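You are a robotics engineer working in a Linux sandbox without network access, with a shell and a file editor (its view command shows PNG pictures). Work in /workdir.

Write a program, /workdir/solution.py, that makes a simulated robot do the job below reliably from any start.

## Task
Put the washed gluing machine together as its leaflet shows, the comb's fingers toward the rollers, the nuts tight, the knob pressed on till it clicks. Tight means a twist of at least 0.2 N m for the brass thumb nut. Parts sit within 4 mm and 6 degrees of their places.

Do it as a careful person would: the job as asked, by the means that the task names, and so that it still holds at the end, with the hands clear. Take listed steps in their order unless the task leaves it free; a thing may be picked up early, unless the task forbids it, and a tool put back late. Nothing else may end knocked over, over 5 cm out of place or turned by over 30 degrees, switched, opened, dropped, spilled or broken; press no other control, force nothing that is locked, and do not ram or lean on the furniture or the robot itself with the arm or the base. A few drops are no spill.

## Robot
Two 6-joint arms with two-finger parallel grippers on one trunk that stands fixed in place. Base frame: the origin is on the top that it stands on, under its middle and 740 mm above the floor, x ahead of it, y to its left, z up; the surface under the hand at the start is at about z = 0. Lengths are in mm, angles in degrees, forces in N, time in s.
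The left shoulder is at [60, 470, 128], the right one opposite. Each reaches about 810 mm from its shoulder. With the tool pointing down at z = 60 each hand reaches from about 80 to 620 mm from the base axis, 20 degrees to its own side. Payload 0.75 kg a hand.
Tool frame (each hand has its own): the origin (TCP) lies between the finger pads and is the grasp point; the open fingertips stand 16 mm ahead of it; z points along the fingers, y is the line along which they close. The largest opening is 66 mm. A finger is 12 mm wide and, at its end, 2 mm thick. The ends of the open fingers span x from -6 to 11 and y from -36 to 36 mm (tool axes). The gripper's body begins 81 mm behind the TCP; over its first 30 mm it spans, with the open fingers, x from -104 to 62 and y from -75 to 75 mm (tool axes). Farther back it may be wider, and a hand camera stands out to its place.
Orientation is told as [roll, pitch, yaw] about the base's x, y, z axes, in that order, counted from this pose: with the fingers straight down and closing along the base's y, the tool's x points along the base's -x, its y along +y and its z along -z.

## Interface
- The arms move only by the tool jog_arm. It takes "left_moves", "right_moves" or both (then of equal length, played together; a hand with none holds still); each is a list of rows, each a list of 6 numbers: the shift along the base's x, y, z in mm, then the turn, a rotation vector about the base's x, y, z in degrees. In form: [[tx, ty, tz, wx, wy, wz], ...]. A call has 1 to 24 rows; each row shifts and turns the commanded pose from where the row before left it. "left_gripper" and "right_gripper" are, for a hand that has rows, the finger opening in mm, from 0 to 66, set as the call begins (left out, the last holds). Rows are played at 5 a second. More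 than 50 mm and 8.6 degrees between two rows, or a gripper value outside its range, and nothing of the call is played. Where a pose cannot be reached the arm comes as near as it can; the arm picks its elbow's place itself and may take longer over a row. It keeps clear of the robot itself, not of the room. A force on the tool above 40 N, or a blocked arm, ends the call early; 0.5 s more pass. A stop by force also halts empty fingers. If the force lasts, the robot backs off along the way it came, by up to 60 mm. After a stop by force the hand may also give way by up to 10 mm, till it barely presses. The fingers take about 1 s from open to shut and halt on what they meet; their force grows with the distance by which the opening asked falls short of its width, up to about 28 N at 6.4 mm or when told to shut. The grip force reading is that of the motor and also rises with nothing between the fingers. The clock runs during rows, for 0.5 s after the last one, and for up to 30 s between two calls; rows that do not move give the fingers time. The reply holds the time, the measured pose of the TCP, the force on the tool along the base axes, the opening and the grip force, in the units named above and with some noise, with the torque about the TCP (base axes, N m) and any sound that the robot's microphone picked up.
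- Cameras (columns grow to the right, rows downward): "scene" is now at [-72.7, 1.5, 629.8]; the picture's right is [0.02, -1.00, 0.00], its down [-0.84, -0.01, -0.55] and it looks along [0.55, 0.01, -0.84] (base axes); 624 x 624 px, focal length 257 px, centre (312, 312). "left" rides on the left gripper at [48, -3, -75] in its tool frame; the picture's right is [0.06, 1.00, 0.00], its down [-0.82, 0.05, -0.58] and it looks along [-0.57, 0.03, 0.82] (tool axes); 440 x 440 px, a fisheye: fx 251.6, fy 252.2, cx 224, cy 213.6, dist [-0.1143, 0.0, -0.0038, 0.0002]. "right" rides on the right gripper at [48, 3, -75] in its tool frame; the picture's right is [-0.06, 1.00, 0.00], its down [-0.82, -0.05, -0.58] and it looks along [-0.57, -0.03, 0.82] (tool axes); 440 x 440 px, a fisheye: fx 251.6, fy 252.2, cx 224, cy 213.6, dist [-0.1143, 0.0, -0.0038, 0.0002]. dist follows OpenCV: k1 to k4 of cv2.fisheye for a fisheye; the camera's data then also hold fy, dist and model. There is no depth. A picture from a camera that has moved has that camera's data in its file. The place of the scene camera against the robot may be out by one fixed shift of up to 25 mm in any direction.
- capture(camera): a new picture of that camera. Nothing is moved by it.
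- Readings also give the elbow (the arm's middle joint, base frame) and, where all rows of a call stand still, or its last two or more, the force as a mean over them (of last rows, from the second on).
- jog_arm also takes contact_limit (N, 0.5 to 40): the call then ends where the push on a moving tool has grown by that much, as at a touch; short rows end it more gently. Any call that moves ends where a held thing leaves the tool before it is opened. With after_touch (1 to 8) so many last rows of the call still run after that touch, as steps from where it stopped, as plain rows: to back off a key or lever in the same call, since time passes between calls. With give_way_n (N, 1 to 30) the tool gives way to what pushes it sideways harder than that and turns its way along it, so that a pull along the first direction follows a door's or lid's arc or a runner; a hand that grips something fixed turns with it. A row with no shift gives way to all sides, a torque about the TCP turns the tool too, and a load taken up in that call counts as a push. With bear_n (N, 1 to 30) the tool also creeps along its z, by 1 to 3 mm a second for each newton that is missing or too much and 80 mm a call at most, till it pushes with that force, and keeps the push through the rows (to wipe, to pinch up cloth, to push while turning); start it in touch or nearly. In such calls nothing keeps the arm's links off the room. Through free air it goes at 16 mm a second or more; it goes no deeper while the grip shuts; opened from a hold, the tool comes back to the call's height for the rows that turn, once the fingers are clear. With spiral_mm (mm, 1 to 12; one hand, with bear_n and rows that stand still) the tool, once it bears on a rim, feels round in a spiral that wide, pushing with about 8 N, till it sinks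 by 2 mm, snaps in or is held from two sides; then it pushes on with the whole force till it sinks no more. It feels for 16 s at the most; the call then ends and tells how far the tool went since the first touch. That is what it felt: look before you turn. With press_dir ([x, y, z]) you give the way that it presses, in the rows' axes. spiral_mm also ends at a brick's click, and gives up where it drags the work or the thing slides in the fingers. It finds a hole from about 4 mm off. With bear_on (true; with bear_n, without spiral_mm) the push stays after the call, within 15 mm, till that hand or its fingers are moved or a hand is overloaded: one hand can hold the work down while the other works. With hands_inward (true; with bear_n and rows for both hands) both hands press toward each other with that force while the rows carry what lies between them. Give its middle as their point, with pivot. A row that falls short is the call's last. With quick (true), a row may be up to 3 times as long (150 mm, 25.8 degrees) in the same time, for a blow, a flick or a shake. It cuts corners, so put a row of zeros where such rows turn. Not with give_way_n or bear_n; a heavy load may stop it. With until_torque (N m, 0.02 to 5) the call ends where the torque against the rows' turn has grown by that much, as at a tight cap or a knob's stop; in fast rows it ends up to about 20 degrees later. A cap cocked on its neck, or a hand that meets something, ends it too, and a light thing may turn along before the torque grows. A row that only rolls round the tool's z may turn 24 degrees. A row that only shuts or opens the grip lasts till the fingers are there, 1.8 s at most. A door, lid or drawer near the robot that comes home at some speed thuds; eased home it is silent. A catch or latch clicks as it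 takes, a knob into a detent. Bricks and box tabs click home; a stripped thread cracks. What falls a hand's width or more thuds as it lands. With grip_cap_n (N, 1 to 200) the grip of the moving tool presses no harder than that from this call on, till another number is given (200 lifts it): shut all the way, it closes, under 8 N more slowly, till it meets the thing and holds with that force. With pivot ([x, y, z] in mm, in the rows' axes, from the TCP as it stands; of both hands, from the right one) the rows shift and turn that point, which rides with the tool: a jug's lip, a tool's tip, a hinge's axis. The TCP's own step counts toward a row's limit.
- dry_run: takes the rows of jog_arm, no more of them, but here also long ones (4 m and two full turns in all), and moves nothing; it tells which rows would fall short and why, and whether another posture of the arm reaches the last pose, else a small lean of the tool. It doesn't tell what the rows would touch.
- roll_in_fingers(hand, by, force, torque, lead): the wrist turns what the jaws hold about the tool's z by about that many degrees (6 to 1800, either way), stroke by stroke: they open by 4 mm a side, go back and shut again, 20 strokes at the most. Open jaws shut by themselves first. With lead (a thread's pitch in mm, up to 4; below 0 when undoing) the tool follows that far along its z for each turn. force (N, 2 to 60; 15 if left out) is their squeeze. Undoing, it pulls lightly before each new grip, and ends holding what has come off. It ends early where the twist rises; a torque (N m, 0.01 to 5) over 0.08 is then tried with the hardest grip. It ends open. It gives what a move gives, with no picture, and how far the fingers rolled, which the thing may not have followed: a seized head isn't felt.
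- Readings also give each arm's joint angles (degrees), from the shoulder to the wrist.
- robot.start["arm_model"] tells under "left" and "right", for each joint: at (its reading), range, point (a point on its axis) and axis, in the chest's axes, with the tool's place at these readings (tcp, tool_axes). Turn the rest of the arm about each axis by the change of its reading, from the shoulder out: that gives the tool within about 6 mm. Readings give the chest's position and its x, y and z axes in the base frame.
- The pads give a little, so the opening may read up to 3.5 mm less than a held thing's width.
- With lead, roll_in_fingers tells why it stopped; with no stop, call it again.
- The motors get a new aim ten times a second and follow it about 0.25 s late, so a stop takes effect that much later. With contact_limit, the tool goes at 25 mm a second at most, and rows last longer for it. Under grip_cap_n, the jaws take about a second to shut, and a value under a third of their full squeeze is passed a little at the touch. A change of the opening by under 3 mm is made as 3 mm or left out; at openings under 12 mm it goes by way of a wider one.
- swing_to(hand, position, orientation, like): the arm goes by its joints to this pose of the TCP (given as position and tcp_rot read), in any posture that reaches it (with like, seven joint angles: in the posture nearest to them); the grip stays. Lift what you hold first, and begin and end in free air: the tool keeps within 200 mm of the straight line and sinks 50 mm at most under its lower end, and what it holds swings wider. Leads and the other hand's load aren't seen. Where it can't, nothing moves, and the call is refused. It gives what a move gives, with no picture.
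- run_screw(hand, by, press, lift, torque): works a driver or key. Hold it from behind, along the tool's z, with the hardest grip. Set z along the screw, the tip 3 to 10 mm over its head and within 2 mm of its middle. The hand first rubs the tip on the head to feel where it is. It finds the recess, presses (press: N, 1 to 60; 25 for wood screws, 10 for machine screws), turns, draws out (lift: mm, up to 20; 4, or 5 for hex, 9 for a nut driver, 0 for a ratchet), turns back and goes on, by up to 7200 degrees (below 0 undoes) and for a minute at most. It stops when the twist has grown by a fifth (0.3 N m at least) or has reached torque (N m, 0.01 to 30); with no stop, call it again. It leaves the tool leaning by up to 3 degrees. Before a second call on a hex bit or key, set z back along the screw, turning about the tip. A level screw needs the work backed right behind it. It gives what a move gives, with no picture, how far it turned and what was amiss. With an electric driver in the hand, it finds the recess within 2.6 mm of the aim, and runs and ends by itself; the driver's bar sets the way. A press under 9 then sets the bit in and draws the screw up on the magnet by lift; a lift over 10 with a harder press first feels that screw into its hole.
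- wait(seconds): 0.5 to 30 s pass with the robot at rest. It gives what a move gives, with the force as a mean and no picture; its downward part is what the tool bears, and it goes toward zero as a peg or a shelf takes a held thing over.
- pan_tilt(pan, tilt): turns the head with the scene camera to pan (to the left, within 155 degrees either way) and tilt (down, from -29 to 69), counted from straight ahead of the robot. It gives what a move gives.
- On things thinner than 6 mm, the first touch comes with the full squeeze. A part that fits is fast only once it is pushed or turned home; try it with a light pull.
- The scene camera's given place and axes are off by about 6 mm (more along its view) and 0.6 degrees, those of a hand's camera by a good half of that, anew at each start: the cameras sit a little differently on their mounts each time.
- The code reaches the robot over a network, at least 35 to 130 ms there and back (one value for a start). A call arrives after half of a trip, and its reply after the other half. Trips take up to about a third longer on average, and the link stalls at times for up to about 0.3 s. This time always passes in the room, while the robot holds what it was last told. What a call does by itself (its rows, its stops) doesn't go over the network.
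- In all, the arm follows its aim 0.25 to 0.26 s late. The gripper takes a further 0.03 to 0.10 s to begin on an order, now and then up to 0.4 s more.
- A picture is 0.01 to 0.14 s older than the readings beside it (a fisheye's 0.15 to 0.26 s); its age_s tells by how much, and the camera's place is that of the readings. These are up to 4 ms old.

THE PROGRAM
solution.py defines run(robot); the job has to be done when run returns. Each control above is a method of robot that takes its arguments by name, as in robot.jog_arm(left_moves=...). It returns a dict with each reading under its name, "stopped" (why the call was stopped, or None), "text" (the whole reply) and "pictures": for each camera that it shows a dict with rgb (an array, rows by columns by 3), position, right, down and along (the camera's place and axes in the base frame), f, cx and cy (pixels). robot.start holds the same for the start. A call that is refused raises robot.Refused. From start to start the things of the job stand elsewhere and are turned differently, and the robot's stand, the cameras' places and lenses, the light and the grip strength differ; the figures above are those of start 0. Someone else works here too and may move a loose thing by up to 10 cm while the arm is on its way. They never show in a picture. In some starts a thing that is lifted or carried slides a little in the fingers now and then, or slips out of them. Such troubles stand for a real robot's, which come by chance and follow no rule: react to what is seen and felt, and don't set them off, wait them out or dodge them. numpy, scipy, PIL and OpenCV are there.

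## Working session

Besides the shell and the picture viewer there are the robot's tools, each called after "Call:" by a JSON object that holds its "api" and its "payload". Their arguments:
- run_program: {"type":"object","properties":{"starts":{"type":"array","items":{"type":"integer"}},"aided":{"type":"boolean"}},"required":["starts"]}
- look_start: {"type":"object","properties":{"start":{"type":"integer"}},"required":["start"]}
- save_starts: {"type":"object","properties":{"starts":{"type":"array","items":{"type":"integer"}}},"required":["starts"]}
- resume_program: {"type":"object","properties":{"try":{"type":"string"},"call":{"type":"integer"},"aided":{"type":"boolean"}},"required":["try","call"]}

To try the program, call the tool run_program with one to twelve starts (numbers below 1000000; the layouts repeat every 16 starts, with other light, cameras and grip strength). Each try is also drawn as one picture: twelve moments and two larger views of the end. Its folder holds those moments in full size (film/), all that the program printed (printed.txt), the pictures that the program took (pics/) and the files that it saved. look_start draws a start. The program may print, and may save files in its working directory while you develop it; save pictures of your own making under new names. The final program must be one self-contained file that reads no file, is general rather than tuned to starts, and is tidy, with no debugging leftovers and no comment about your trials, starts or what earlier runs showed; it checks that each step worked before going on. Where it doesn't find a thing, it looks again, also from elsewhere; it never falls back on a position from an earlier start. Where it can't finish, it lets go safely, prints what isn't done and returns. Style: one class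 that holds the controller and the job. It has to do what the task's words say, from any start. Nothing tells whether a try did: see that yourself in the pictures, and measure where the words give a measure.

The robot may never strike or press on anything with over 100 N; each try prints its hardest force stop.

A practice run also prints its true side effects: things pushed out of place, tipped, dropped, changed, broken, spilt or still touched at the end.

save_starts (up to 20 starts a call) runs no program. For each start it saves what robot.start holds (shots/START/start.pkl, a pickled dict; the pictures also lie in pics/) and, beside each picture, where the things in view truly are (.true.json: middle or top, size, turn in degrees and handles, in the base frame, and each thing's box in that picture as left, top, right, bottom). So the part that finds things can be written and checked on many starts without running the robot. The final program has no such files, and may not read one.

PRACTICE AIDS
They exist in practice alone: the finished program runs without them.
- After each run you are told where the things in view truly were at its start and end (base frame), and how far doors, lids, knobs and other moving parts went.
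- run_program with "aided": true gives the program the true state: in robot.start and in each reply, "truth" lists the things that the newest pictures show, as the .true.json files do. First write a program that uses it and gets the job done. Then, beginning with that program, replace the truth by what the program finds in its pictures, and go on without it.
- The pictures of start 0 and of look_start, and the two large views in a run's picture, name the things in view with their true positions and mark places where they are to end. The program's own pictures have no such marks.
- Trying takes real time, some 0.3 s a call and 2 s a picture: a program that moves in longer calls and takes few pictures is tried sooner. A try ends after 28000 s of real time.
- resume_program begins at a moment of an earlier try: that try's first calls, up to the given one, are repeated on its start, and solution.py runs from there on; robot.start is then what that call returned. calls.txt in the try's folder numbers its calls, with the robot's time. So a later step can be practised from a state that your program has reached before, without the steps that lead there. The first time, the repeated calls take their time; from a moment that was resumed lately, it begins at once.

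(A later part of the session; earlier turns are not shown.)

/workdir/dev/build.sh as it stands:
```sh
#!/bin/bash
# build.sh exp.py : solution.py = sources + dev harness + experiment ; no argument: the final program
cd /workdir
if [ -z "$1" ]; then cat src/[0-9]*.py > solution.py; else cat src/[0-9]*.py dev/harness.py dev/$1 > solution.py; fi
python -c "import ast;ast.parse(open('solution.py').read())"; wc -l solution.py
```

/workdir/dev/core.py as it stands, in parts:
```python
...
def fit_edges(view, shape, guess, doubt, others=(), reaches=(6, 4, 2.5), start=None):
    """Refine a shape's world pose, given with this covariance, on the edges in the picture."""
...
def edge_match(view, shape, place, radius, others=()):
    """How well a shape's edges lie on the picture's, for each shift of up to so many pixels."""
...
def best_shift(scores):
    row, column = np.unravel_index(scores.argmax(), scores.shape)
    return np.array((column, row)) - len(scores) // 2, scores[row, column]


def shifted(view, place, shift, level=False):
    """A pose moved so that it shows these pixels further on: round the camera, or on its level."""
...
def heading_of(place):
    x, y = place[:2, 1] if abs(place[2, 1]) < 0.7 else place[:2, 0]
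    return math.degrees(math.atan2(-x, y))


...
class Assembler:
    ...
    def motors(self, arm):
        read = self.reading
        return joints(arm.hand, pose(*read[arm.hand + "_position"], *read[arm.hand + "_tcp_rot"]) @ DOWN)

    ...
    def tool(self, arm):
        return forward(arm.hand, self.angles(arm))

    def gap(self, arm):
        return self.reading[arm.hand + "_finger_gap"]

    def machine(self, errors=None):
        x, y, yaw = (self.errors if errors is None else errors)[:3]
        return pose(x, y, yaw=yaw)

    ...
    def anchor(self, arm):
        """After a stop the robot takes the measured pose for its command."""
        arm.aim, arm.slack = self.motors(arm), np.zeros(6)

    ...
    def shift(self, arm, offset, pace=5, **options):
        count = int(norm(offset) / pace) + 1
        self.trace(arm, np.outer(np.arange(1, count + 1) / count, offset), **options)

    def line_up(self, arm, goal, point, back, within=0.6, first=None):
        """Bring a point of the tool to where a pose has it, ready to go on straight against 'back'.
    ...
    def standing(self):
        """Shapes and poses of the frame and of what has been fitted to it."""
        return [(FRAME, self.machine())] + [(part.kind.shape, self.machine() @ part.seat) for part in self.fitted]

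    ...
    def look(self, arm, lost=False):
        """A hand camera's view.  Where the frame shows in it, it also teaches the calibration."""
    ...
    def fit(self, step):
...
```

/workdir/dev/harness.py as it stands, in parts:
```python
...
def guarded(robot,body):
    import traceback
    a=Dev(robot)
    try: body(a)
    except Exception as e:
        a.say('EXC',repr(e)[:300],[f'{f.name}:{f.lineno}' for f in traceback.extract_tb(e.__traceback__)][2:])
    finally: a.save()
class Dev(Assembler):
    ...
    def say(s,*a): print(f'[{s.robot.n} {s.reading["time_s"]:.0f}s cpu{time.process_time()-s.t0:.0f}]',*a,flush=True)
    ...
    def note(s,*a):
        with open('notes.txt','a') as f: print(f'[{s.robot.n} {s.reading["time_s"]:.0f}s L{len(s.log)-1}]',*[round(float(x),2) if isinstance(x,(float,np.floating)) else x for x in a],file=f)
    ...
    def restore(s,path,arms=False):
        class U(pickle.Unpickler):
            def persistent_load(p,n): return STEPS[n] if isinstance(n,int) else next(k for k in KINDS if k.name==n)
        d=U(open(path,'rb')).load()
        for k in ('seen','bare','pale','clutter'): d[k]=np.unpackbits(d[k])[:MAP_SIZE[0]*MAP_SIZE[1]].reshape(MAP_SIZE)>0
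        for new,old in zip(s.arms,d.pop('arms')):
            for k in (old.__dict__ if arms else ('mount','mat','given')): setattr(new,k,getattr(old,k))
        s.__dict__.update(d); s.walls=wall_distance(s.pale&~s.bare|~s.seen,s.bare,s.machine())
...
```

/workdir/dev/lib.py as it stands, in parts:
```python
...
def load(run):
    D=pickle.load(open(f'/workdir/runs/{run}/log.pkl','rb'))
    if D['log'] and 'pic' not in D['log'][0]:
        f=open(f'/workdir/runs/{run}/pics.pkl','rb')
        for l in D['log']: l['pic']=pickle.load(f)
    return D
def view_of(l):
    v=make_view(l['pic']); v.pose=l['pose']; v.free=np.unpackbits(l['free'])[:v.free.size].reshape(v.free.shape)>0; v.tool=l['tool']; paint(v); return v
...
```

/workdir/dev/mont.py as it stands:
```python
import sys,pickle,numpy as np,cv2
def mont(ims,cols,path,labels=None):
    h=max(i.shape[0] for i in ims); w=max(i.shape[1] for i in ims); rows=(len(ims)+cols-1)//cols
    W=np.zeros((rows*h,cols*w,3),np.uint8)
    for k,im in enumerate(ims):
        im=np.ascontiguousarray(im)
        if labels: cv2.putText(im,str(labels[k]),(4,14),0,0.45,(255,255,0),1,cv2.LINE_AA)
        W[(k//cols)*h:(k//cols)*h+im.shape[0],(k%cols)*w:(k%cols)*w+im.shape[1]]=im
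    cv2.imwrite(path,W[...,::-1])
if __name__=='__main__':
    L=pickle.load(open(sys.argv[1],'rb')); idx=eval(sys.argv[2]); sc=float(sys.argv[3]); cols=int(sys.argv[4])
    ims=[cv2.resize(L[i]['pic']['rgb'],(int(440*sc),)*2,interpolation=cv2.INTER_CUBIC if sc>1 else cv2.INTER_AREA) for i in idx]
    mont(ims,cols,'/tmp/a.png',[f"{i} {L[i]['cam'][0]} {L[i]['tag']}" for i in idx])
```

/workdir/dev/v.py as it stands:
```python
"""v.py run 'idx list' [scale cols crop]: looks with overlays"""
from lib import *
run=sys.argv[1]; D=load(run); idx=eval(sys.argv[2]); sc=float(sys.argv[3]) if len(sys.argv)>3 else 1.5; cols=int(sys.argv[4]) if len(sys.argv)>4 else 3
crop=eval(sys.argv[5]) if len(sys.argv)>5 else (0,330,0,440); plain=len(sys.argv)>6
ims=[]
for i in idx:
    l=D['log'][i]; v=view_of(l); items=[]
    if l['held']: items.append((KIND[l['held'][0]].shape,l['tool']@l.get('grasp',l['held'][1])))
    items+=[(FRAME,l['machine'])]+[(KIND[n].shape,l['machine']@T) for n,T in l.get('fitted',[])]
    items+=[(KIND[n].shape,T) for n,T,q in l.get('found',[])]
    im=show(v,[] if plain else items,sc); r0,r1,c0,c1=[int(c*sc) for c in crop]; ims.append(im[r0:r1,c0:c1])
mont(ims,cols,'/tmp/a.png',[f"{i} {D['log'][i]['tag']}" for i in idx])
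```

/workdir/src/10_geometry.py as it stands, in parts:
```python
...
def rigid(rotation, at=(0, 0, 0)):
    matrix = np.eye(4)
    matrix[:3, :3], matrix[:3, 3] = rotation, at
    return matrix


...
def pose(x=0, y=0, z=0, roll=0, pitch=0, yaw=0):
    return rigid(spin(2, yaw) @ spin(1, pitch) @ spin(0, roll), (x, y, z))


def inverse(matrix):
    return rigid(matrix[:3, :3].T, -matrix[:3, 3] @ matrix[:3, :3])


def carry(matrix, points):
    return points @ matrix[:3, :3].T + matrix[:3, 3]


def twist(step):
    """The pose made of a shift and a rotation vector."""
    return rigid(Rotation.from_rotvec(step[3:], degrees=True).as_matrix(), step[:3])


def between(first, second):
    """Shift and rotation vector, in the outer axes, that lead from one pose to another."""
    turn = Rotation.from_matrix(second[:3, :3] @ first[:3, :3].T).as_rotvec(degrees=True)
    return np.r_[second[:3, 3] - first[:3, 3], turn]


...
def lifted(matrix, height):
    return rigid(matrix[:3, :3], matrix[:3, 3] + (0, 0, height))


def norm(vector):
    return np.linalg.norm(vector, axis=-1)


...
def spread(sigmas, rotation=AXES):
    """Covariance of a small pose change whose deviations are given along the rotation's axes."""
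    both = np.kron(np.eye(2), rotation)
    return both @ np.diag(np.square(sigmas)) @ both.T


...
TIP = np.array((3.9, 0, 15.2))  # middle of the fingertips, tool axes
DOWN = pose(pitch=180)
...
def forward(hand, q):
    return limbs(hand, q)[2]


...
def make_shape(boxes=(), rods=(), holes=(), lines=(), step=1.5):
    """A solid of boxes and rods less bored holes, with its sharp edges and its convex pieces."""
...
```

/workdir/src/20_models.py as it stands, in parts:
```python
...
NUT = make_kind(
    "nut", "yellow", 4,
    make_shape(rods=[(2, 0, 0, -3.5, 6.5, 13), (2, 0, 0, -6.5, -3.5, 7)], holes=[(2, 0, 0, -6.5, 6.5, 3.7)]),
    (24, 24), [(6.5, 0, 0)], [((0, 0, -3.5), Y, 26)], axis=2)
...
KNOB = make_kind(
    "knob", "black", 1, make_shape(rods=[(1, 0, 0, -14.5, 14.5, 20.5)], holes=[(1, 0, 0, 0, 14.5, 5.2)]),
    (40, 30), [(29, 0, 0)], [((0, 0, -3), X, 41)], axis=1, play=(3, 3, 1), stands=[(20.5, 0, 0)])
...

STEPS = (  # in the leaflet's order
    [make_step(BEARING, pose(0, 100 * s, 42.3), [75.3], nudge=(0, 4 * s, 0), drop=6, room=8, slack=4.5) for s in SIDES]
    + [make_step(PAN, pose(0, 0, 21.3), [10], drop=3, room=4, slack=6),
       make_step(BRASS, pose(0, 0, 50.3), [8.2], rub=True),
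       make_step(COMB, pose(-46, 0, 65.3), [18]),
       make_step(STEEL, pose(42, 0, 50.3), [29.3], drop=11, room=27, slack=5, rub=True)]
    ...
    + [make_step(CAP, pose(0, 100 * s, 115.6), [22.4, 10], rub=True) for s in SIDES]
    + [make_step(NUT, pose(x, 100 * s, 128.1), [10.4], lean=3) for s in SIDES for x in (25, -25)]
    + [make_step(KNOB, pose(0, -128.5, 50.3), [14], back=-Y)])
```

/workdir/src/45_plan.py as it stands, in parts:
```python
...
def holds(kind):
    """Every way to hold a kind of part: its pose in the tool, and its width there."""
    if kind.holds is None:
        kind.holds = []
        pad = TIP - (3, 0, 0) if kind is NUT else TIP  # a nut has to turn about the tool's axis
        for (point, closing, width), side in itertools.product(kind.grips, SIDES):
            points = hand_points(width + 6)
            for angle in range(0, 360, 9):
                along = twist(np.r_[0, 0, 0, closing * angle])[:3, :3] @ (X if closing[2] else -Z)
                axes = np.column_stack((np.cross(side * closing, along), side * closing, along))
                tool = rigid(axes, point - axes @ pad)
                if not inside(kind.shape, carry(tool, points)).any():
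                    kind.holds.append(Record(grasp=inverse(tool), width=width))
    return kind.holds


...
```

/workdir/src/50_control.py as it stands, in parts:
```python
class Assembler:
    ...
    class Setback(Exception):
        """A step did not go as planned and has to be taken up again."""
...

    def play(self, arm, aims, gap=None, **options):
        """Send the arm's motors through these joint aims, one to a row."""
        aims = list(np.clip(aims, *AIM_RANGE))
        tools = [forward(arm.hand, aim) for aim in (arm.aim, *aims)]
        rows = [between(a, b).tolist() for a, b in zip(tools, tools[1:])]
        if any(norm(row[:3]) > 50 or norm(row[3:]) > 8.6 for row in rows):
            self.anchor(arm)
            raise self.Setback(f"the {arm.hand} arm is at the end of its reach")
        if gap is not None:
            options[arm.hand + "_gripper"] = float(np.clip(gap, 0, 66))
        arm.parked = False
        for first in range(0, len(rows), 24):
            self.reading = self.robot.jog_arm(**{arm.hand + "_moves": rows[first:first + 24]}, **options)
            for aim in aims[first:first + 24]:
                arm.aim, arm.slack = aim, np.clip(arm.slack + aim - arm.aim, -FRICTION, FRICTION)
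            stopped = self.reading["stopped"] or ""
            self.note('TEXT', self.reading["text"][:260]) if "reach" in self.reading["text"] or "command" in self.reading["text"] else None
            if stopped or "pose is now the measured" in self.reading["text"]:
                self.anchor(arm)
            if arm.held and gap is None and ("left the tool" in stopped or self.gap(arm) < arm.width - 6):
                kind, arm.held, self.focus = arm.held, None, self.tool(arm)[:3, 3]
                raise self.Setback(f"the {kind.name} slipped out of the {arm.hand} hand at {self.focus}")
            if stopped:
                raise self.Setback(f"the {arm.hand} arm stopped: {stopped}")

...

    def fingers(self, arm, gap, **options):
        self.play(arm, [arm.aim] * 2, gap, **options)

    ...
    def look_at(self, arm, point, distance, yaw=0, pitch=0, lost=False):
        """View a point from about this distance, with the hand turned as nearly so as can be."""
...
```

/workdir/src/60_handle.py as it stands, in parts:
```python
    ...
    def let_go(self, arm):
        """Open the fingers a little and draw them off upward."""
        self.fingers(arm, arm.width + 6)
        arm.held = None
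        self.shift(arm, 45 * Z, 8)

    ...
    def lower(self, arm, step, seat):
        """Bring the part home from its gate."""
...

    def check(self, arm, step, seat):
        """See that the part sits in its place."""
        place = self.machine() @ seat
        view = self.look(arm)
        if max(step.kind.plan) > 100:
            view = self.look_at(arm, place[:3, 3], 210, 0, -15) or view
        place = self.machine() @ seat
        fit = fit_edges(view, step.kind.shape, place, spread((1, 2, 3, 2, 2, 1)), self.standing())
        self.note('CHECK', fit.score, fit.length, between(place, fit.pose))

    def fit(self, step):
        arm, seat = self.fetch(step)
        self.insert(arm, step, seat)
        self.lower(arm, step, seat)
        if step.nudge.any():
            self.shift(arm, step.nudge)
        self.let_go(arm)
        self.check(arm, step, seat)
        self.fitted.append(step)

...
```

View /tmp/a.png

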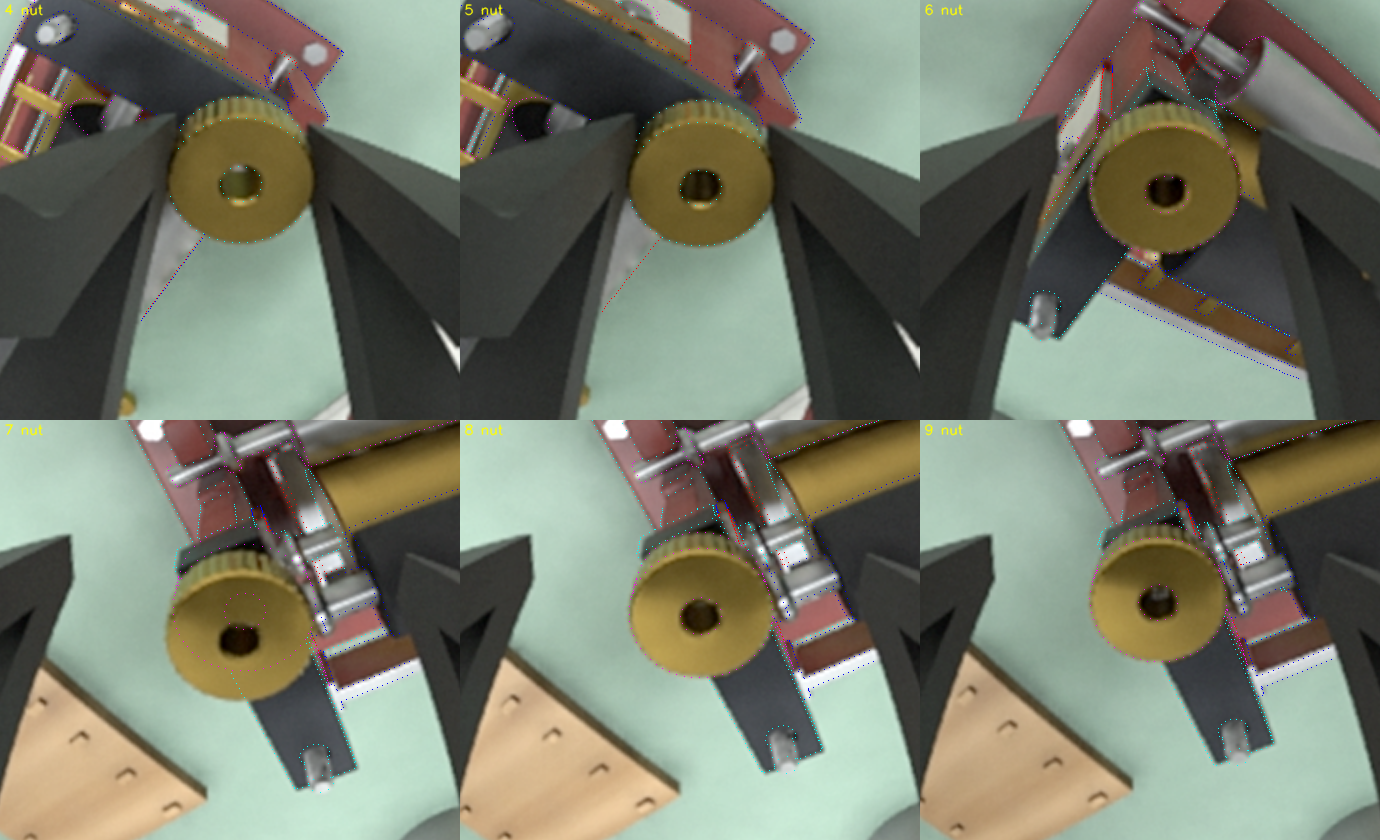

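```bash
cd /workdir && cat > dev/e_nut2.py <<'EOF'
def words(r): return ' | '.join(l for l in r['text'].split('\n') if not l.startswith(('left_','right_','chest','head','time_s')))[:700]
def body(a):
    a.restore('/workdir/runs/023_start19/nut.pkl',arms=True)
    step=STEPS[13]; a.tag='nut'; seat=step.seat
    arm=next(x for x in a.arms if x.held)
    for by in (1800,1800):
        a.reading=a.robot.roll_in_fingers(hand=arm.hand,by=by,lead=1.0,torque=0.3)
        a.say(a.reading['stopped'],words(a.reading), [k for k in a.reading if not k.startswith(('left_','right_'))])
        a.anchor(arm); arm.held=None
        v=a.look(arm); fit=fit_edges(v,NUT.shape,a.machine()@lifted(seat,2),spread((1,1,3,1,1,1)),a.standing(),(9,6,4,2.5))
        a.say('nut %.2f'%fit.score,between(a.machine()@seat,fit.pose)[:3],'tool',(inverse(a.machine())@a.tool(arm))[:3,3],'q',a.motors(arm),a.gap(arm))
        a.log[-1]['found']=[('nut',fit.pose,1)]
def run(robot): guarded(robot,body)
EOF
dev/build.sh e_nut2.py
```

```text
1597 solution.py
```

Call:
{"api": "resume_program", "payload": {"try": "023_start19", "call": 474}}

```text
start 19: the program ran to its end; ended at 990 s after 7 calls; force stops 0; side effects: none; picture: runs/024_start19/film.png
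truly, at the start (base frame, mm): 
truly, at the end (base frame, mm): glue pan middle [301.0, -49.0, 22.0], turned 90.0 degrees; bronze half bearing middle [300.0, -150.0, 44.0], turned 90.0 degrees; white spacer block middle [300.0, -150.0, 73.0], turned 90.0 degrees; bronze half bearing middle [300.0, -150.0, 102.0], turned -90.0 degrees; black cap bar middle [300.0, -151.0, 117.0], turned 90.0 degrees; white spacer block middle [300.0, 50.0, 73.0], turned -90.0 degrees; bronze half bearing middle [300.0, 50.0, 102.0], turned 90.0 degrees; black cap bar middle [300.0, 50.0, 117.0], turned 90.0 degrees; brass glue roller middle [300.0, -58.0, 52.0], turned -180.0 degrees; rubber feed roller middle [300.0, -50.0, 94.0], turned 0.0 degrees; steel metering roller middle [342.0, -49.0, 52.0], turned 0.0 degrees; pick-off comb middle [263.0, -50.0, 67.0], turned -90.0 degrees; brass thumb nut middle [307.0, -201.0, 7.0], turned 142.0 degrees; brass thumb nut middle [325.0, 50.0, 134.0], turned 73.0 degrees; brass thumb nut middle [397.0, -216.0, 7.0], turned 151.0 degrees; brass thumb nut middle [259.0, -424.0, 7.0], turned -65.0 degrees
[4 924s cpu0] None fingers rolled: 267.0 | strokes: 4 ['stopped', 'text', 'time_s', 'chest position', 'chest axes', 'head pan, tilt', 'fingers rolled', 'strokes', 'pictures']
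[5 924s cpu0] nut 0.65 [-1.01  0.73  3.82] tool [ 24.90  99.53 141.88] q [-59.32  37.98  57.65   1.75  79.61 174.68] 65.9
[6 990s cpu0] None fingers rolled: 220.0 | strokes: 4 ['stopped', 'text', 'time_s', 'chest position', 'chest axes', 'head pan, tilt', 'fingers rolled', 'strokes', 'pictures']
[7 990s cpu0] nut 0.73 [-1.30  0.21  3.72] tool [ 26.16  99.69 147.14] q [-59.28  38.51  55.86   1.97  81.46 152.21] 65.9
```

```bash
cd /workdir && python - <<'EOF'
p='src/50_control.py'; s=open(p).read()
s=s.replace("if any(norm(row[:3]) > 50 or norm(row[3:]) > 8.6 for row in rows):","if any(norm(row[:3]) > 50 or norm(row[3:]) > (8.6 if norm(row[:3]) > 1e-6 else 24) for row in rows):")
s=s.replace('''    def fingers(self''','''    def roll(self, arm, angle, pace=22, **options):
        """Turn the last joint alone, to this angle."""
        turn = angle - arm.aim[5]
        self.play(arm, list(np.linspace(arm.aim, np.r_[arm.aim[:5], angle], int(abs(turn) / pace) + 2)[1:]), **options)

    def fingers(self''')
open(p,'w').write(s)
EOF
cat > dev/e_nut2.py <<'EOF'
def words(r): return ' | '.join(l for l in r['text'].split('\n') if not l.startswith(('left_','right_','chest','head','time_s')))[:300]
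def body(a):
    a.restore('/workdir/runs/023_start19/nut.pkl',arms=True)
    step=STEPS[13]; a.tag='nut'; seat=step.seat
    arm=next(x for x in a.arms if x.held)
    for k in range(10):
        try: a.roll(arm,155,until_torque=0.25)
        except a.Setback as e: a.say(e)
        r=a.reading; f=r[arm.hand+'_contact_force']; m=r[arm.hand+'_moment']; g=a.gap(arm); q=a.motors(arm)[5]; w=words(r)
        arm.held=None; a.fingers(arm,42)
        v=a.look(arm); fit=fit_edges(v,NUT.shape,a.machine()@lifted(seat,2),spread((1,1,3,1,1,1)),a.standing(),(9,6,4,2.5))
        a.say('nut %.2f'%fit.score,between(a.machine()@seat,fit.pose)[:3],'tool',(inverse(a.machine())@a.tool(arm))[:3,3],'q6 %.0f'%q,g,f,m,w)
        a.log[-1]['found']=[('nut',fit.pose,1)]
        a.roll(arm,-155); a.fingers(arm,0)
    a.fingers(arm,42); a.look(arm)
def run(robot): guarded(robot,body)
EOF
dev/build.sh e_nut2.py
```

```text
1605 solution.py
```

Call:
{"api": "resume_program", "payload": {"try": "023_start19", "call": 474}}

```text
start 19: the program ran to its end; ended at 865 s after 7 calls; force stops 1, the hardest at 59 N; side effects: none; picture: runs/025_start19/film.png
truly, at the start (base frame, mm): 
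truly, at the end (base frame, mm): glue pan middle [301.0, -49.0, 22.0], turned 90.0 degrees; bronze half bearing middle [300.0, -150.0, 44.0], turned 90.0 degrees; white spacer block middle [300.0, -150.0, 73.0], turned 90.0 degrees; bronze half bearing middle [300.0, -150.0, 102.0], turned -90.0 degrees; black cap bar middle [300.0, -151.0, 117.0], turned 90.0 degrees; bronze half bearing middle [300.0, 50.0, 44.0], turned 90.0 degrees; white spacer block middle [300.0, 50.0, 73.0], turned -90.0 degrees; bronze half bearing middle [300.0, 50.0, 102.0], turned 90.0 degrees; black cap bar middle [301.0, 49.0, 117.0], turned 90.0 degrees; brass glue roller middle [300.0, -58.0, 52.0], turned -180.0 degrees; rubber feed roller middle [300.0, -50.0, 94.0], turned 0.0 degrees; steel metering roller middle [342.0, -49.0, 52.0], turned 0.0 degrees; pick-off comb middle [263.0, -50.0, 67.0], turned -90.0 degrees; brass thumb nut middle [307.0, -201.0, 7.0], turned 142.0 degrees; brass thumb nut middle [325.0, 50.0, 135.0], turned 30.0 degrees; brass thumb nut middle [397.0, -216.0, 7.0], turned 151.0 degrees
[6 862s cpu0] nut 0.72 [-1.38  0.15  4.38] tool [ 23.60 102.15 142.29] q6 155 24.8 [1.0, 0.0, 0.6] [-0.04, 0.12, 0.05] left joints allow a turn about the tool's z of: [20.0, -330.0]
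[7 865s cpu0] EXC Setback('the left arm stopped: stopped in row 10 (left hand): the force on the tool passed its limit at 59 N (the readings are from after the stop); the commanded pose is now the measured one') ['roll:1077', 'play:1011']
```

```bash
cd /workdir && cat > dev/e_nut2.py <<'EOF'
def body(a):
    a.restore('/workdir/runs/023_start19/nut.pkl',arms=True)
    step=STEPS[13]; a.tag='nut'; seat=step.seat
    arm=next(x for x in a.arms if x.held)
    for k in range(9):
        try: a.roll(arm,150,until_torque=0.25)
        except a.Setback as e: a.say(e)
        r=a.reading; f=r[arm.hand+'_contact_force']; m=r[arm.hand+'_moment']; g=a.gap(arm); q=a.motors(arm)[5]; t=(inverse(a.machine())@a.tool(arm))[:3,3]
        arm.held=None; a.fingers(arm,42); a.shift(arm,22*Z,8); a.roll(arm,-150)
        v=a.look(arm); fit=fit_edges(v,NUT.shape,a.machine()@lifted(seat,2),spread((1,1,3,1,1,1)),a.standing(),(9,6,4,2.5))
        a.log[-1]['found']=[('nut',fit.pose,1)]
        tool=a.tool(arm); point=np.array((2,0,15.2)); goal=rigid(tool[:3,:3],fit.pose[:3,3]-2*Z-tool[:3,:3]@point)
        a.line_up(arm,lifted(goal,10),point,Z,1.0)
        a.shift(arm,Z*(goal[2,3]-a.tool(arm)[2,3]))
        a.say('end',t,'q6 %.0f'%q,g,f,m,'nut %.2f'%fit.score,between(a.machine()@seat,fit.pose)[:3],'miss',between(goal,a.tool(arm))[:3],a.tool(arm)[:2,2])
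        a.fingers(arm,0)
    a.fingers(arm,42); a.look(arm)
def run(robot): guarded(robot,body)
EOF
dev/build.sh e_nut2.py
```

```text
1607 solution.py
```

Call:
{"api": "resume_program", "payload": {"try": "023_start19", "call": 474}}

```text
start 19: the program ran to its end; ended at 1008 s after 90 calls; force stops 0; side effects: gl bar1 is still touched; picture: runs/026_start19/film.png
truly, at the start (base frame, mm): 
truly, at the end (base frame, mm): glue pan middle [301.0, -49.0, 22.0], turned 90.0 degrees; bronze half bearing middle [300.0, -150.0, 44.0], turned 90.0 degrees; white spacer block middle [300.0, -150.0, 73.0], turned 90.0 degrees; bronze half bearing middle [300.0, -150.0, 102.0], turned -90.0 degrees; black cap bar middle [300.0, -151.0, 117.0], turned 90.0 degrees; bronze half bearing middle [300.0, 50.0, 44.0], turned 90.0 degrees; white spacer block middle [300.0, 50.0, 73.0], turned -90.0 degrees; bronze half bearing middle [300.0, 50.0, 102.0], turned 90.0 degrees; black cap bar middle [301.0, 50.0, 117.0], turned 89.0 degrees; brass glue roller middle [300.0, -58.0, 52.0], turned -180.0 degrees; rubber feed roller middle [300.0, -50.0, 94.0], turned 0.0 degrees; steel metering roller middle [342.0, -49.0, 52.0], turned 0.0 degrees; pick-off comb middle [263.0, -50.0, 67.0], turned -90.0 degrees; brass thumb nut middle [307.0, -201.0, 7.0], turned 142.0 degrees; brass thumb nut middle [325.0, 50.0, 130.0], turned -164.0 degrees; brass thumb nut middle [397.0, -216.0, 7.0], turned 151.0 degrees
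[11 872s cpu0] end [ 24.69  99.41 146.41] q6 150 24.8 [-0.5, 2.2, 1.4] [-0.12, 0.01, 0.04] nut 0.71 [-0.92  1.07  2.68] miss [ 0.00 -0.29 -0.17] [0.01 0.01]
[20 888s cpu0] end [ 22.78 100.85 141.94] q6 150 24.4 [0.5, 0.0, 0.7] [-0.29, 0.01, 0.09] nut 0.72 [-1.54  1.18  0.71] miss [0.33 0.15 0.84] [0.00 0.01]
[29 904s cpu1] end [ 21.60 101.65 140.67] q6 150 24.2 [-0.8, 3.7, 0.3] [-0.23, 0.07, 0.04] nut 0.71 [-1.03  1.30  0.55] miss [-0.62  0.17 -0.85] [-0.01  0.03]
[38 921s cpu1] end [ 21.11 101.62 140.38] q6 150 24.4 [-2.3, 1.9, 0.1] [-0.07, -0.01, 0.08] nut 0.75 [-1.17  0.49  0.04] miss [ 0.15  0.74 -0.54] [-0.01  0.04]
[47 938s cpu1] end [ 20.73 101.78 140.29] q6 150 24.4 [-3.7, 3.3, 1.4] [-0.06, 0.04, 0.06] nut 0.73 [-0.86  1.16 -0.60] miss [-0.27 -0.67 -0.61] [-0.02  0.05]
[49 941s cpu1] the left arm stopped: stopped in row 8 (left hand): the torque grew by the amount asked; the commanded pose is now the measured one
[58 954s cpu1] end [ 30.80  96.24 139.36] q6 -31 24.6 [2.1, -0.5, -6.9] [-0.34, -0.15, -0.03] nut 0.79 [-0.87  0.97 -0.84] miss [-0.99  0.66 -0.09] [0.00 0.02]
[69 975s cpu1] end [ 21.46 101.54 140.07] q6 149 24.4 [1.2, -0.6, 2.0] [-0.29, 0.03, 0.09] nut 0.70 [-0.44  1.51 -1.45] miss [0.34 0.07 0.55] [-0.00  0.03]
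[71 979s cpu1] the left arm stopped: stopped in row 8 (left hand): the torque grew by the amount asked; the commanded pose is now the measured one
[78 988s cpu1] end [ 27.94  98.27 140.76] q6 -29 24.4 [-1.3, 2.8, -0.8] [-0.07, -0.05, -0.06] nut 0.79 [-1.28  1.06 -1.87] miss [-0.75 -0.02  1.27] [0.01 0.04]
[87 1005s cpu1] end [ 22.18 100.87 140.18] q6 149 24.4 [-2.5, 2.6, 4.5] [-0.21, 0.08, 0.19] nut 0.70 [-0.96  1.30 -2.23] miss [-0.21  0.32  1.52] [0.00 0.05]
```

```bash
cd /workdir && cat > dev/e_nut2.py <<'EOF'
def body(a):
    a.restore('/workdir/runs/023_start19/nut.pkl',arms=True)
    step=STEPS[13]; a.tag='nut'; seat=step.seat
    arm=next(x for x in a.arms if x.held)
    for k in range(11):
        ms=[]; ts=[]
        for q in (-100,-50,0,50,100,150):
            if q>arm.aim[5]+5:
                a.roll(arm,q); ms.append(a.reading[arm.hand+'_moment'][2]); ts.append((inverse(a.machine())@a.tool(arm))[:3,3])
        g=a.gap(arm); f=a.reading[arm.hand+'_grasp_force']
        arm.held=None; a.fingers(arm,42); a.shift(arm,18*Z,8); a.roll(arm,-150)
        v=a.look(arm); fit=fit_edges(v,NUT.shape,a.machine()@lifted(seat,2),spread((1,1,3,1,1,1)),a.standing(),(9,6,4,2.5))
        a.log[-1]['found']=[('nut',fit.pose,1)]
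        point=np.array((1,0,15.2)); rot=(pose(yaw=heading_of(a.tool(arm)))@DOWN)[:3,:3]
        goal=rigid(rot,(a.machine()@seat)[:3,3]+0.5*Z-rot@point)
        a.line_up(arm,lifted(goal,8),point,Z,1.0)
        a.shift(arm,Z*(goal[2,3]-a.tool(arm)[2,3]))
        a.say('M',np.array(ms),'ptp',np.ptp(ts,axis=0),'z %.1f'%np.min(ts,0)[2],g,f,'nut',between(a.machine()@seat,fit.pose)[:3],'miss',between(goal,a.tool(arm))[:5])
        a.fingers(arm,0)
    a.fingers(arm,42); a.shift(arm,30*Z,8); a.look(arm)
def run(robot): guarded(robot,body)
EOF
dev/build.sh e_nut2.py
```

```text
1610 solution.py
```

Call:
{"api": "resume_program", "payload": {"try": "023_start19", "call": 474}}

```text
start 19: the program ran to its end; ended at 1001 s after 105 calls; force stops 0; side effects: gl nut1 is still touched; picture: runs/027_start19/film.png
truly, at the start (base frame, mm): 
truly, at the end (base frame, mm): glue pan middle [301.0, -49.0, 22.0], turned 90.0 degrees; bronze half bearing middle [300.0, -150.0, 44.0], turned 90.0 degrees; white spacer block middle [300.0, -150.0, 73.0], turned 90.0 degrees; bronze half bearing middle [300.0, -150.0, 102.0], turned -90.0 degrees; black cap bar middle [300.0, -151.0, 117.0], turned 90.0 degrees; bronze half bearing middle [300.0, 50.0, 44.0], turned 90.0 degrees; white spacer block middle [300.0, 50.0, 73.0], turned -90.0 degrees; bronze half bearing middle [300.0, 50.0, 102.0], turned 90.0 degrees; black cap bar middle [300.0, 50.0, 117.0], turned 90.0 degrees; brass glue roller middle [300.0, -58.0, 52.0], turned -180.0 degrees; rubber feed roller middle [300.0, -50.0, 94.0], turned 0.0 degrees; steel metering roller middle [342.0, -49.0, 52.0], turned 0.0 degrees; pick-off comb middle [263.0, -50.0, 67.0], turned -90.0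 degrees; brass thumb nut middle [307.0, -201.0, 7.0], turned 142.0 degrees; brass thumb nut middle [325.0, 50.0, 130.0], turned -174.0 degrees; brass thumb nut middle [397.0, -216.0, 7.0], turned 151.0 degrees
[14 875s cpu0] M [0.04 0.05 0.05] ptp [0.32 1.04 0.49] z 146.4 24.8 33.0 nut [-0.09  1.42  2.62] miss [ 0.37 -0.21  0.59 -0.16 -0.14]
[28 895s cpu0] M [0.05 0.05 0.05 0.07 0.05 0.09] ptp [1.29 1.44 1.42] z 142.0 24.2 32.7 nut [-1.17  1.14  1.57] miss [ 0.19  0.76  0.79 -0.18  0.29]
[42 914s cpu1] M [0.04 0.10 0.08 0.05 0.03 0.04] ptp [2.90 2.32 1.35] z 142.2 24.4 33.5 nut [-0.46  1.37  1.30] miss [ 0.33  0.71 -0.60  0.02  0.13]
[56 934s cpu1] M [0.09 0.07 0.07 0.03 0.05 0.03] ptp [2.12 1.71 1.20] z 140.9 24.4 32.8 nut [-1.43  1.23 -0.10] miss [-0.48  0.87 -0.69  0.20  0.21]
[70 953s cpu1] M [0.03 0.06 0.08 0.03 0.05 0.08] ptp [2.67 2.08 0.89] z 141.7 24.4 33.3 nut [-1.14  1.17 -0.15] miss [-0.36  0.37  1.40  0.13  0.20]
[84 972s cpu1] M [0.08 0.08 0.07 0.02 0.05 0.06] ptp [2.10 1.89 1.08] z 142.5 24.4 33.2 nut [-1.03  0.98 -1.58] miss [-0.94 -0.23  0.50  0.10  0.21]
[98 992s cpu1] M [0.09 0.07 0.07 0.06 0.11 0.07] ptp [1.78 1.41 1.31] z 142.1 24.4 32.4 nut [-1.31  1.24 -2.58] miss [-1.24 -0.23 -0.92 -0.07  0.19]
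[105 1001s cpu1] EXC Setback('the left arm stopped: stopped in row 3 (left hand): the held thing left the tool; the commanded pose is now the measured one') ['roll:1077', 'play:1011']
```

```bash
cd /workdir && cat > dev/e_nut3.py <<'EOF'
def body(a):
    a.restore('/workdir/runs/023_start19/nut.pkl',arms=True)
    arm=next(x for x in a.arms if x.held); arm.held=None; a.anchor(arm)
    def M(): r=a.reading; return '%.2f q6 %.1f aim %.1f gap %.1f'%(r[arm.hand+'_moment'][2],a.motors(arm)[5],arm.aim[5],a.gap(arm))
    try: a.roll(arm,150,until_torque=0.15)
    except a.Setback as e: a.say(e)
    a.say(M()); a.reading=a.robot.wait(seconds=0.5); a.say(M(),[k for k in a.reading if 'mean' in k])
    for k in range(12):
        try: a.roll(arm,arm.aim[5]+2.5)
        except a.Setback as e: a.say(e)
        a.say(M())
    a.fingers(arm,42); a.say(M()); a.shift(arm,30*Z,8); a.look(arm)
def run(robot): guarded(robot,body)
EOF
dev/build.sh e_nut3.py
```

```text
1602 solution.py
```

Call:
{"api": "resume_program", "payload": {"try": "027_start19", "call": 573}}

```text
start 19: the program ran to its end; ended at 1011 s after 20 calls; force stops 0; side effects: none; picture: runs/028_start19/film.png
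truly, at the start (base frame, mm): 
truly, at the end (base frame, mm): glue pan middle [301.0, -49.0, 22.0], turned 90.0 degrees; bronze half bearing middle [300.0, -150.0, 44.0], turned 90.0 degrees; white spacer block middle [300.0, -150.0, 73.0], turned 90.0 degrees; bronze half bearing middle [300.0, -150.0, 102.0], turned -90.0 degrees; black cap bar middle [300.0, -151.0, 117.0], turned 90.0 degrees; white spacer block middle [300.0, 50.0, 73.0], turned -90.0 degrees; bronze half bearing middle [300.0, 50.0, 102.0], turned 90.0 degrees; black cap bar middle [300.0, 50.0, 117.0], turned 90.0 degrees; brass glue roller middle [300.0, -58.0, 52.0], turned -180.0 degrees; rubber feed roller middle [300.0, -50.0, 94.0], turned 0.0 degrees; steel metering roller middle [342.0, -49.0, 52.0], turned 0.0 degrees; pick-off comb middle [263.0, -50.0, 67.0], turned -90.0 degrees; brass thumb nut middle [307.0, -201.0, 7.0], turned 142.0 degrees; brass thumb nut middle [325.0, 50.0, 130.0], turned -171.0 degrees; brass thumb nut middle [397.0, -216.0, 7.0], turned 151.0 degrees; brass thumb nut middle [259.0, -424.0, 7.0], turned -65.0 degrees
[4 997s cpu0] the left arm stopped: stopped in row 13 (left hand): the torque grew by the amount asked; the commanded pose is now the measured one
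[4 997s cpu0] -0.02 q6 72.8 aim 72.8 gap 24.4
[5 998s cpu0] -0.08 q6 71.1 aim 72.8 gap 24.4 ['left_mean force', 'right_mean force']
[6 999s cpu0] 0.06 q6 73.1 aim 75.3 gap 24.4
[7 1000s cpu0] 0.10 q6 75.6 aim 77.8 gap 24.4
[8 1001s cpu0] 0.04 q6 78.4 aim 80.3 gap 24.4
[9 1002s cpu0] 0.05 q6 80.8 aim 82.8 gap 24.4
[10 1002s cpu0] 0.12 q6 83.2 aim 85.3 gap 24.4
[11 1003s cpu0] 0.18 q6 85.5 aim 87.8 gap 24.2
[12 1004s cpu0] 0.20 q6 88.2 aim 90.3 gap 24.2
[13 1005s cpu0] 0.25 q6 90.7 aim 92.8 gap 24.2
[14 1006s cpu0] 0.27 q6 93.1 aim 95.3 gap 24.2
[15 1006s cpu0] 0.28 q6 95.4 aim 97.8 gap 24.2
[16 1007s cpu0] 0.34 q6 98.0 aim 100.3 gap 24.2
[17 1008s cpu0] 0.33 q6 100.5 aim 102.8 gap 24.4
[18 1009s cpu0] 0.05 q6 101.4 aim 102.8 gap 42.3
```

```bash
cd /workdir && python - <<'EOF'
p='src/60_handle.py'; s=open(p).read()
s=s.replace('''    def check(self''','''    def wrist_twist(self, arm):
        """The torque that the last joint works against, clockwise from above."""
        return -forward(arm.hand, self.motors(arm))[:3, 2] @ self.reading[arm.hand + "_moment"]

    def regrip(self, arm, seat):
        """Let go of a nut, turn the wrist back above it, and take it anew, well clear of the cap bar."""
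        self.fingers(arm, 42)
        self.shift(arm, 18 * Z, 8)
        self.roll(arm, -STROKE)
        self.look(arm)
        upright = (pose(yaw=heading_of(self.tool(arm))) @ DOWN)[:3, :3]
        goal = rigid(upright, (self.machine() @ seat)[:3, 3] + 0.5 * Z - upright @ NUT_PAD)
        self.line_up(arm, lifted(goal, 8), NUT_PAD, Z, 1)
        self.shift(arm, Z * (goal[2, 3] - self.tool(arm)[2, 3]))
        self.fingers(arm, 0)
        if not arm.width - 4.5 < self.gap(arm) < arm.width + 2:
            raise self.Setback("the nut is not on its stud")

    def tighten(self, arm, seat):
        """Run a nut down in quick strokes until it resists, then draw it up slowly, measuring the twist."""
        arm.held, idle = None, []
        for _ in range(16):
            self.roll(arm, STROKE, until_torque=0.15, halts=("torque", "left the tool"))
            twists = [self.wrist_twist(arm)]
            if not self.reading["stopped"]:
                idle += twists
            elif idle:
                while arm.aim[5] < STROKE + 8 and len(twists) < 15 and np.mean(twists[-3:]) < np.median(idle) + 1.6 * TIGHT:
                    self.roll(arm, arm.aim[5] + 5, halts=("left the tool",))
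                    twists.append(self.wrist_twist(arm))
                self.note('TWIST', len(idle), np.median(idle), np.array(twists))
                if len(twists) > 3 and np.convolve(twists, np.ones(3) / 3).max() > np.median(idle) + 1.15 * TIGHT:
                    return
            self.regrip(arm, seat)
        raise self.Setback("the nut does not come tight")

    def check(self''')
s=s.replace('''        self.lower(arm, step, seat)
''','''        if step.kind is NUT:
            self.tighten(arm, seat)
        else:
            self.lower(arm, step, seat)
''')
s=s.replace("self.fingers(arm, arm.width + 6)\n","self.fingers(arm, arm.width + (16 if arm.width == 26 else 6))\n")
open(p,'w').write(s)
p='src/50_control.py'; s=open(p).read()
s=s.replace('''    def play(self, arm, aims, gap=None, **options):
        """Send the arm's motors through these joint aims, one to a row."""''','''    def play(self, arm, aims, gap=None, halts=(), **options):
        """Send the arm's motors through these joint aims, one to a row.  Any stop but the halts is a setback."""''')
s=s.replace('''            if stopped:
                raise''','''            if stopped and not any(halt in stopped for halt in halts):
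                raise''')
open(p,'w').write(s)
p='src/20_models.py'; s=open(p).read()
s=s.replace("pose(x, 100 * s, 128.1), [10.4]","pose(x, 100 * s, 128.1), [11.5]")
s=s.replace("\n\nSTEPS = (",'''

TIGHT = 0.2  # N m, for a nut
STROKE = 160  # the wrist turns a nut from so far on one side to so far on the other
NUT_PAD = TIP - (3, 0, 0)  # a nut has to be held near the tool's axis
STEPS = (''')
open(p,'w').write(s)
p='src/45_plan.py'; s=open(p).read()
s=s.replace("pad = TIP - (3, 0, 0) if kind is NUT else TIP  # a nut has to turn about the tool's axis","pad = NUT_PAD if kind is NUT else TIP")
open(p,'w').write(s)
EOF
cat > dev/e_knob.py <<'EOF'
def body(a):
    a.restore('/workdir/runs/022_start19/ck13.pkl',arms=True)
    for arm in a.arms: arm.width=18
    arm=a.arms[0]; a.tag='knob'
    part=next(p for p in a.loose if p.kind is KNOB); h=heading_of(part.pose); a.say(part.pose[:3,3],h)
    for d,yaw,pitch in ((130,h,0),(130,h+90,25),(130,h-90,25),(130,h+90,-25),(130,h-90,-25),(130,h+180,10)):
        v=a.look_at(arm,part.pose[:3,3],d,yaw,pitch)
        if v:
            fit=fit_edges(v,KNOB.shape,part.pose,spread((4,4,4,3,3,6))); a.log[-1]['found']=[('knob',fit.pose,1)]; a.say(fit.score,fit.pose[:3,3],v.pose[:3,2])
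    for d,yaw,pitch in ((130,-90,10),(140,0,0),(130,-90,-10)):
        v=a.look_at(arm,carry(a.machine(),np.array((0,-125,50.))),d,yaw,pitch)
def run(robot): guarded(robot,body)
EOF
dev/build.sh e_knob.py
```

```text
1643 solution.py
```

Call:
{"api": "resume_program", "payload": {"try": "022_start19", "call": 448}}

```text
start 19: the program ran to its end; ended at 869 s after 25 calls; force stops 0; side effects: none; picture: runs/029_start19/film.png
truly, at the start (base frame, mm): 
truly, at the end (base frame, mm): glue pan middle [301.0, -49.0, 22.0], turned 90.0 degrees; white spacer block middle [300.0, -150.0, 73.0], turned 90.0 degrees; black cap bar middle [300.0, -151.0, 117.0], turned 90.0 degrees; bronze half bearing middle [300.0, 50.0, 44.0], turned 90.0 degrees; white spacer block middle [300.0, 50.0, 73.0], turned -90.0 degrees; bronze half bearing middle [300.0, 50.0, 102.0], turned 90.0 degrees; black cap bar middle [300.0, 50.0, 117.0], turned 90.0 degrees; brass glue roller middle [300.0, -58.0, 52.0], turned -180.0 degrees; rubber feed roller middle [300.0, -50.0, 94.0], turned 0.0 degrees; steel metering roller middle [342.0, -49.0, 52.0], turned 0.0 degrees; pick-off comb middle [263.0, -50.0, 67.0], turned -90.0 degrees; brass thumb nut middle [307.0, -201.0, 7.0], turned 142.0 degrees; brass thumb nut middle [107.0, -110.0, 7.0], turned -75.0 degrees; brass thumb nut middle [397.0, -216.0, 7.0], turned 151.0 degrees; brass thumb nut middle [259.0, -424.0, 7.0], turned -65.0 degrees; black winding knob middle [454.0, -317.0, 31.0], turned 21.0 degrees
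[3 818s cpu0] [ 457.00 -309.68   25.96] 21.349374490301848
[5 823s cpu1] 0.7411969347654727 [ 454.66 -312.03   25.78] [ 0.71 -0.05 -0.71]
[8 830s cpu1] 0.42122060113775317 [ 456.20 -310.59   32.27] [-0.05  0.17 -0.98]
[11 840s cpu2] 0.44193703535811335 [ 455.53 -310.02   25.34] [ 0.04 -0.21 -0.98]
[14 848s cpu2] 0.26967677527993983 [ 454.56 -309.42   26.30] [-0.31  0.82 -0.48]
[17 858s cpu3] 0.20287663089263103 [ 456.25 -313.80   24.20] [ 0.31 -0.81 -0.50]
[19 862s cpu4] 0.41694384448922095 [ 456.88 -310.49   27.19] [-0.30 -0.31 -0.90]
```

```bash
cd /workdir && python dev/v.py 029_start19 "range(9)" 2.2 3 "(60,230,110,330)"
```

```text
(no output)
```

View /tmp/a.png

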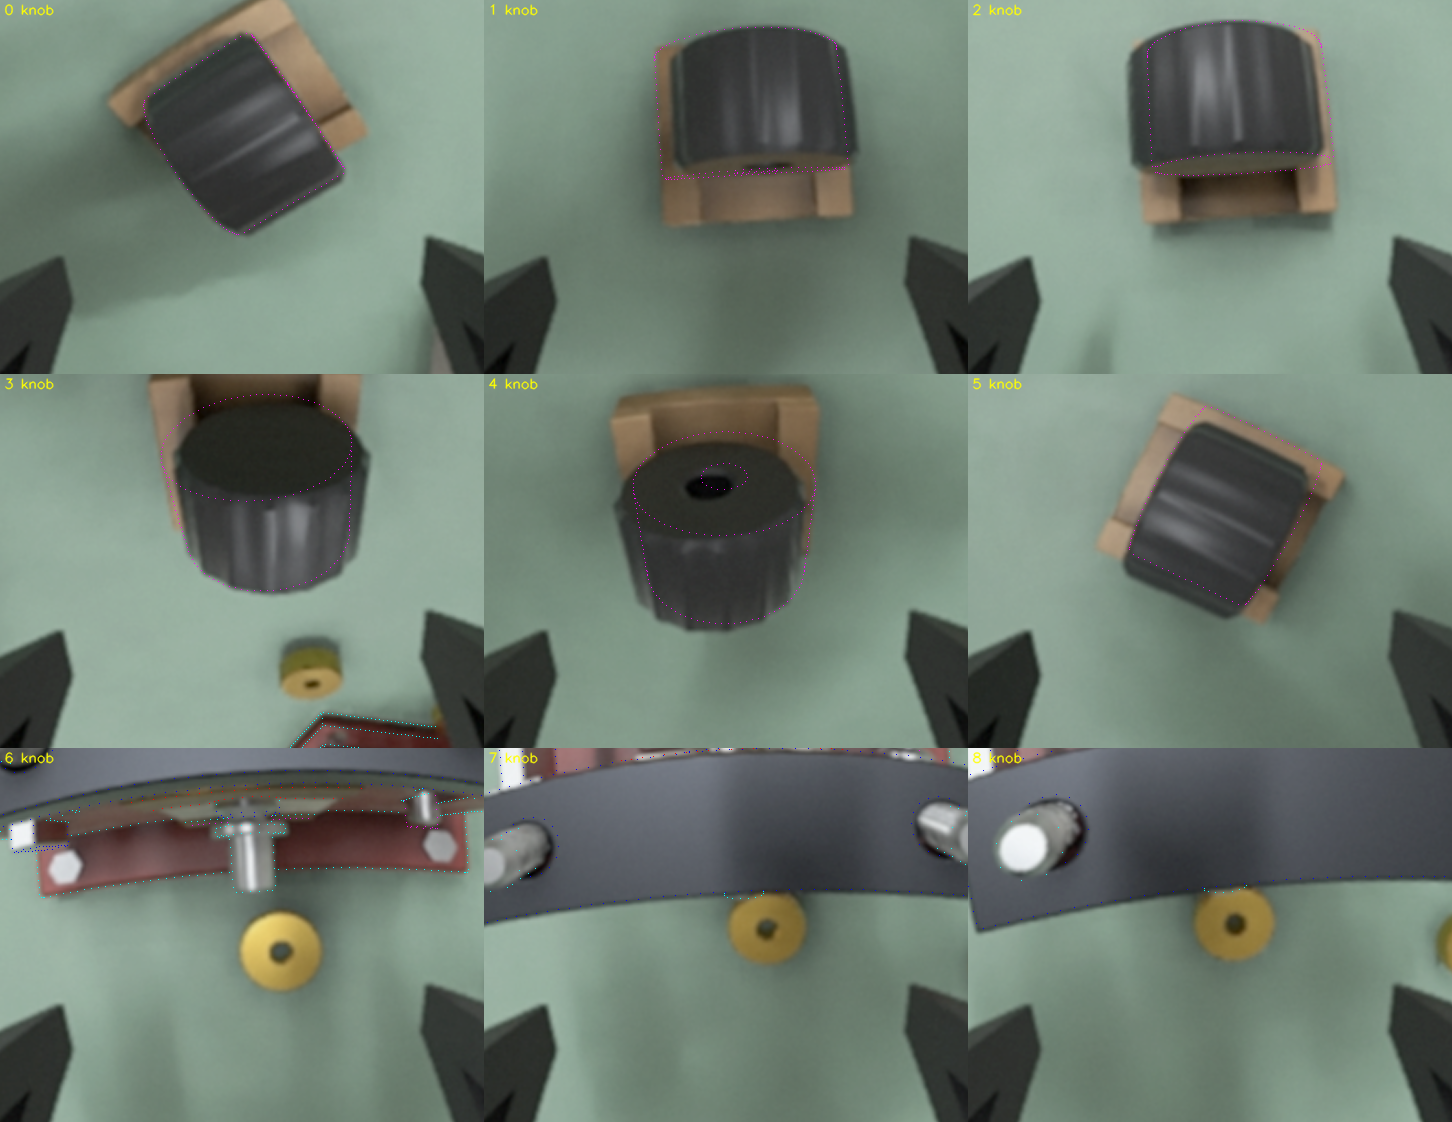

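```bash
cd /workdir && python - <<'EOF'
import json,glob
seen={}
for f in sorted(glob.glob('shots/*/pics/*.true.json')+glob.glob('shots/*/*.true.json')):
    d=json.load(open(f)); T=d if isinstance(d,list) else d.get('things',d)
    for t in T:
        if 'knob' in t['name'] or 'cradle' in t['name'] or 'nut' in t['name']: seen.setdefault(t['name'],[]).append((f,t))
for n,l in seen.items():
    print(n,len(l)); [print('  ',f,{k:v for k,v in t.items() if k not in('name','box')}) for f,t in l[:2]]
EOF
cat > dev/fit_knob.py <<'EOF'
from lib import *
D=load('029_start19'); V=[view_of(l) for l in D['log'][:6]]
T0=pose(455,-312,30,yaw=21)
for r in (18,19,20,21):
  out=[]
  for h in (12,13,14,15):
    sh=make_shape(rods=[(1,0,0,-h,h,r)],holes=[(1,0,0,0,h,5.2)]); sc=[]; ps=[]
    for v in V:
        sh_,s=best_shift(edge_match(v,sh,T0,25)); f=fit_edges(v,sh,shifted(v,T0,sh_),spread((8,8,8,3,3,6)),(),(9,6,4,2.5)); sc.append(f.score); ps.append(f.pose[:3,3])
    out.append('%d:%.2f %s sd%.1f'%(2*h,np.mean(sc),np.mean(ps,0).round(0).astype(int),norm(np.std(ps,0))))
  print(r,*out,sep=' | ')
EOF
python dev/fit_knob.py
```

```text
brass thumb nut 201
   shots/0/pics/000_left.true.json {'centre': [271.0, -396.0, 7.0], 'size': [26.0, 26.0, 13.0], 'yaw': 132.0, 'tilt': 0, 'foot_top_z': [0.0, 13.0]}
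   shots/0/pics/000_left.true.json {'centre': [392.0, 48.0, 7.0], 'size': [26.0, 26.0, 13.0], 'yaw': 55.0, 'tilt': 0, 'foot_top_z': [0.0, 13.0]}
18 | 24:0.62 [ 452 -311   43] sd6.0 | 26:0.59 [ 452 -312   38] sd3.6 | 28:0.56 [ 454 -312   33] sd3.6 | 30:0.54 [ 454 -312   28] sd4.0
19 | 24:0.57 [ 452 -311   40] sd5.3 | 26:0.64 [ 453 -312   37] sd3.0 | 28:0.61 [ 452 -312   31] sd1.0 | 30:0.57 [ 454 -313   28] sd5.5
20 | 24:0.53 [ 452 -312   36] sd5.2 | 26:0.62 [ 453 -312   34] sd2.0 | 28:0.61 [ 453 -312   29] sd1.8 | 30:0.58 [ 453 -313   26] sd5.0
21 | 24:0.49 [ 452 -311   36] sd6.5 | 26:0.58 [ 452 -312   30] sd2.8 | 28:0.65 [ 453 -312   27] sd2.4 | 30:0.60 [ 454 -314   24] sd4.7
```

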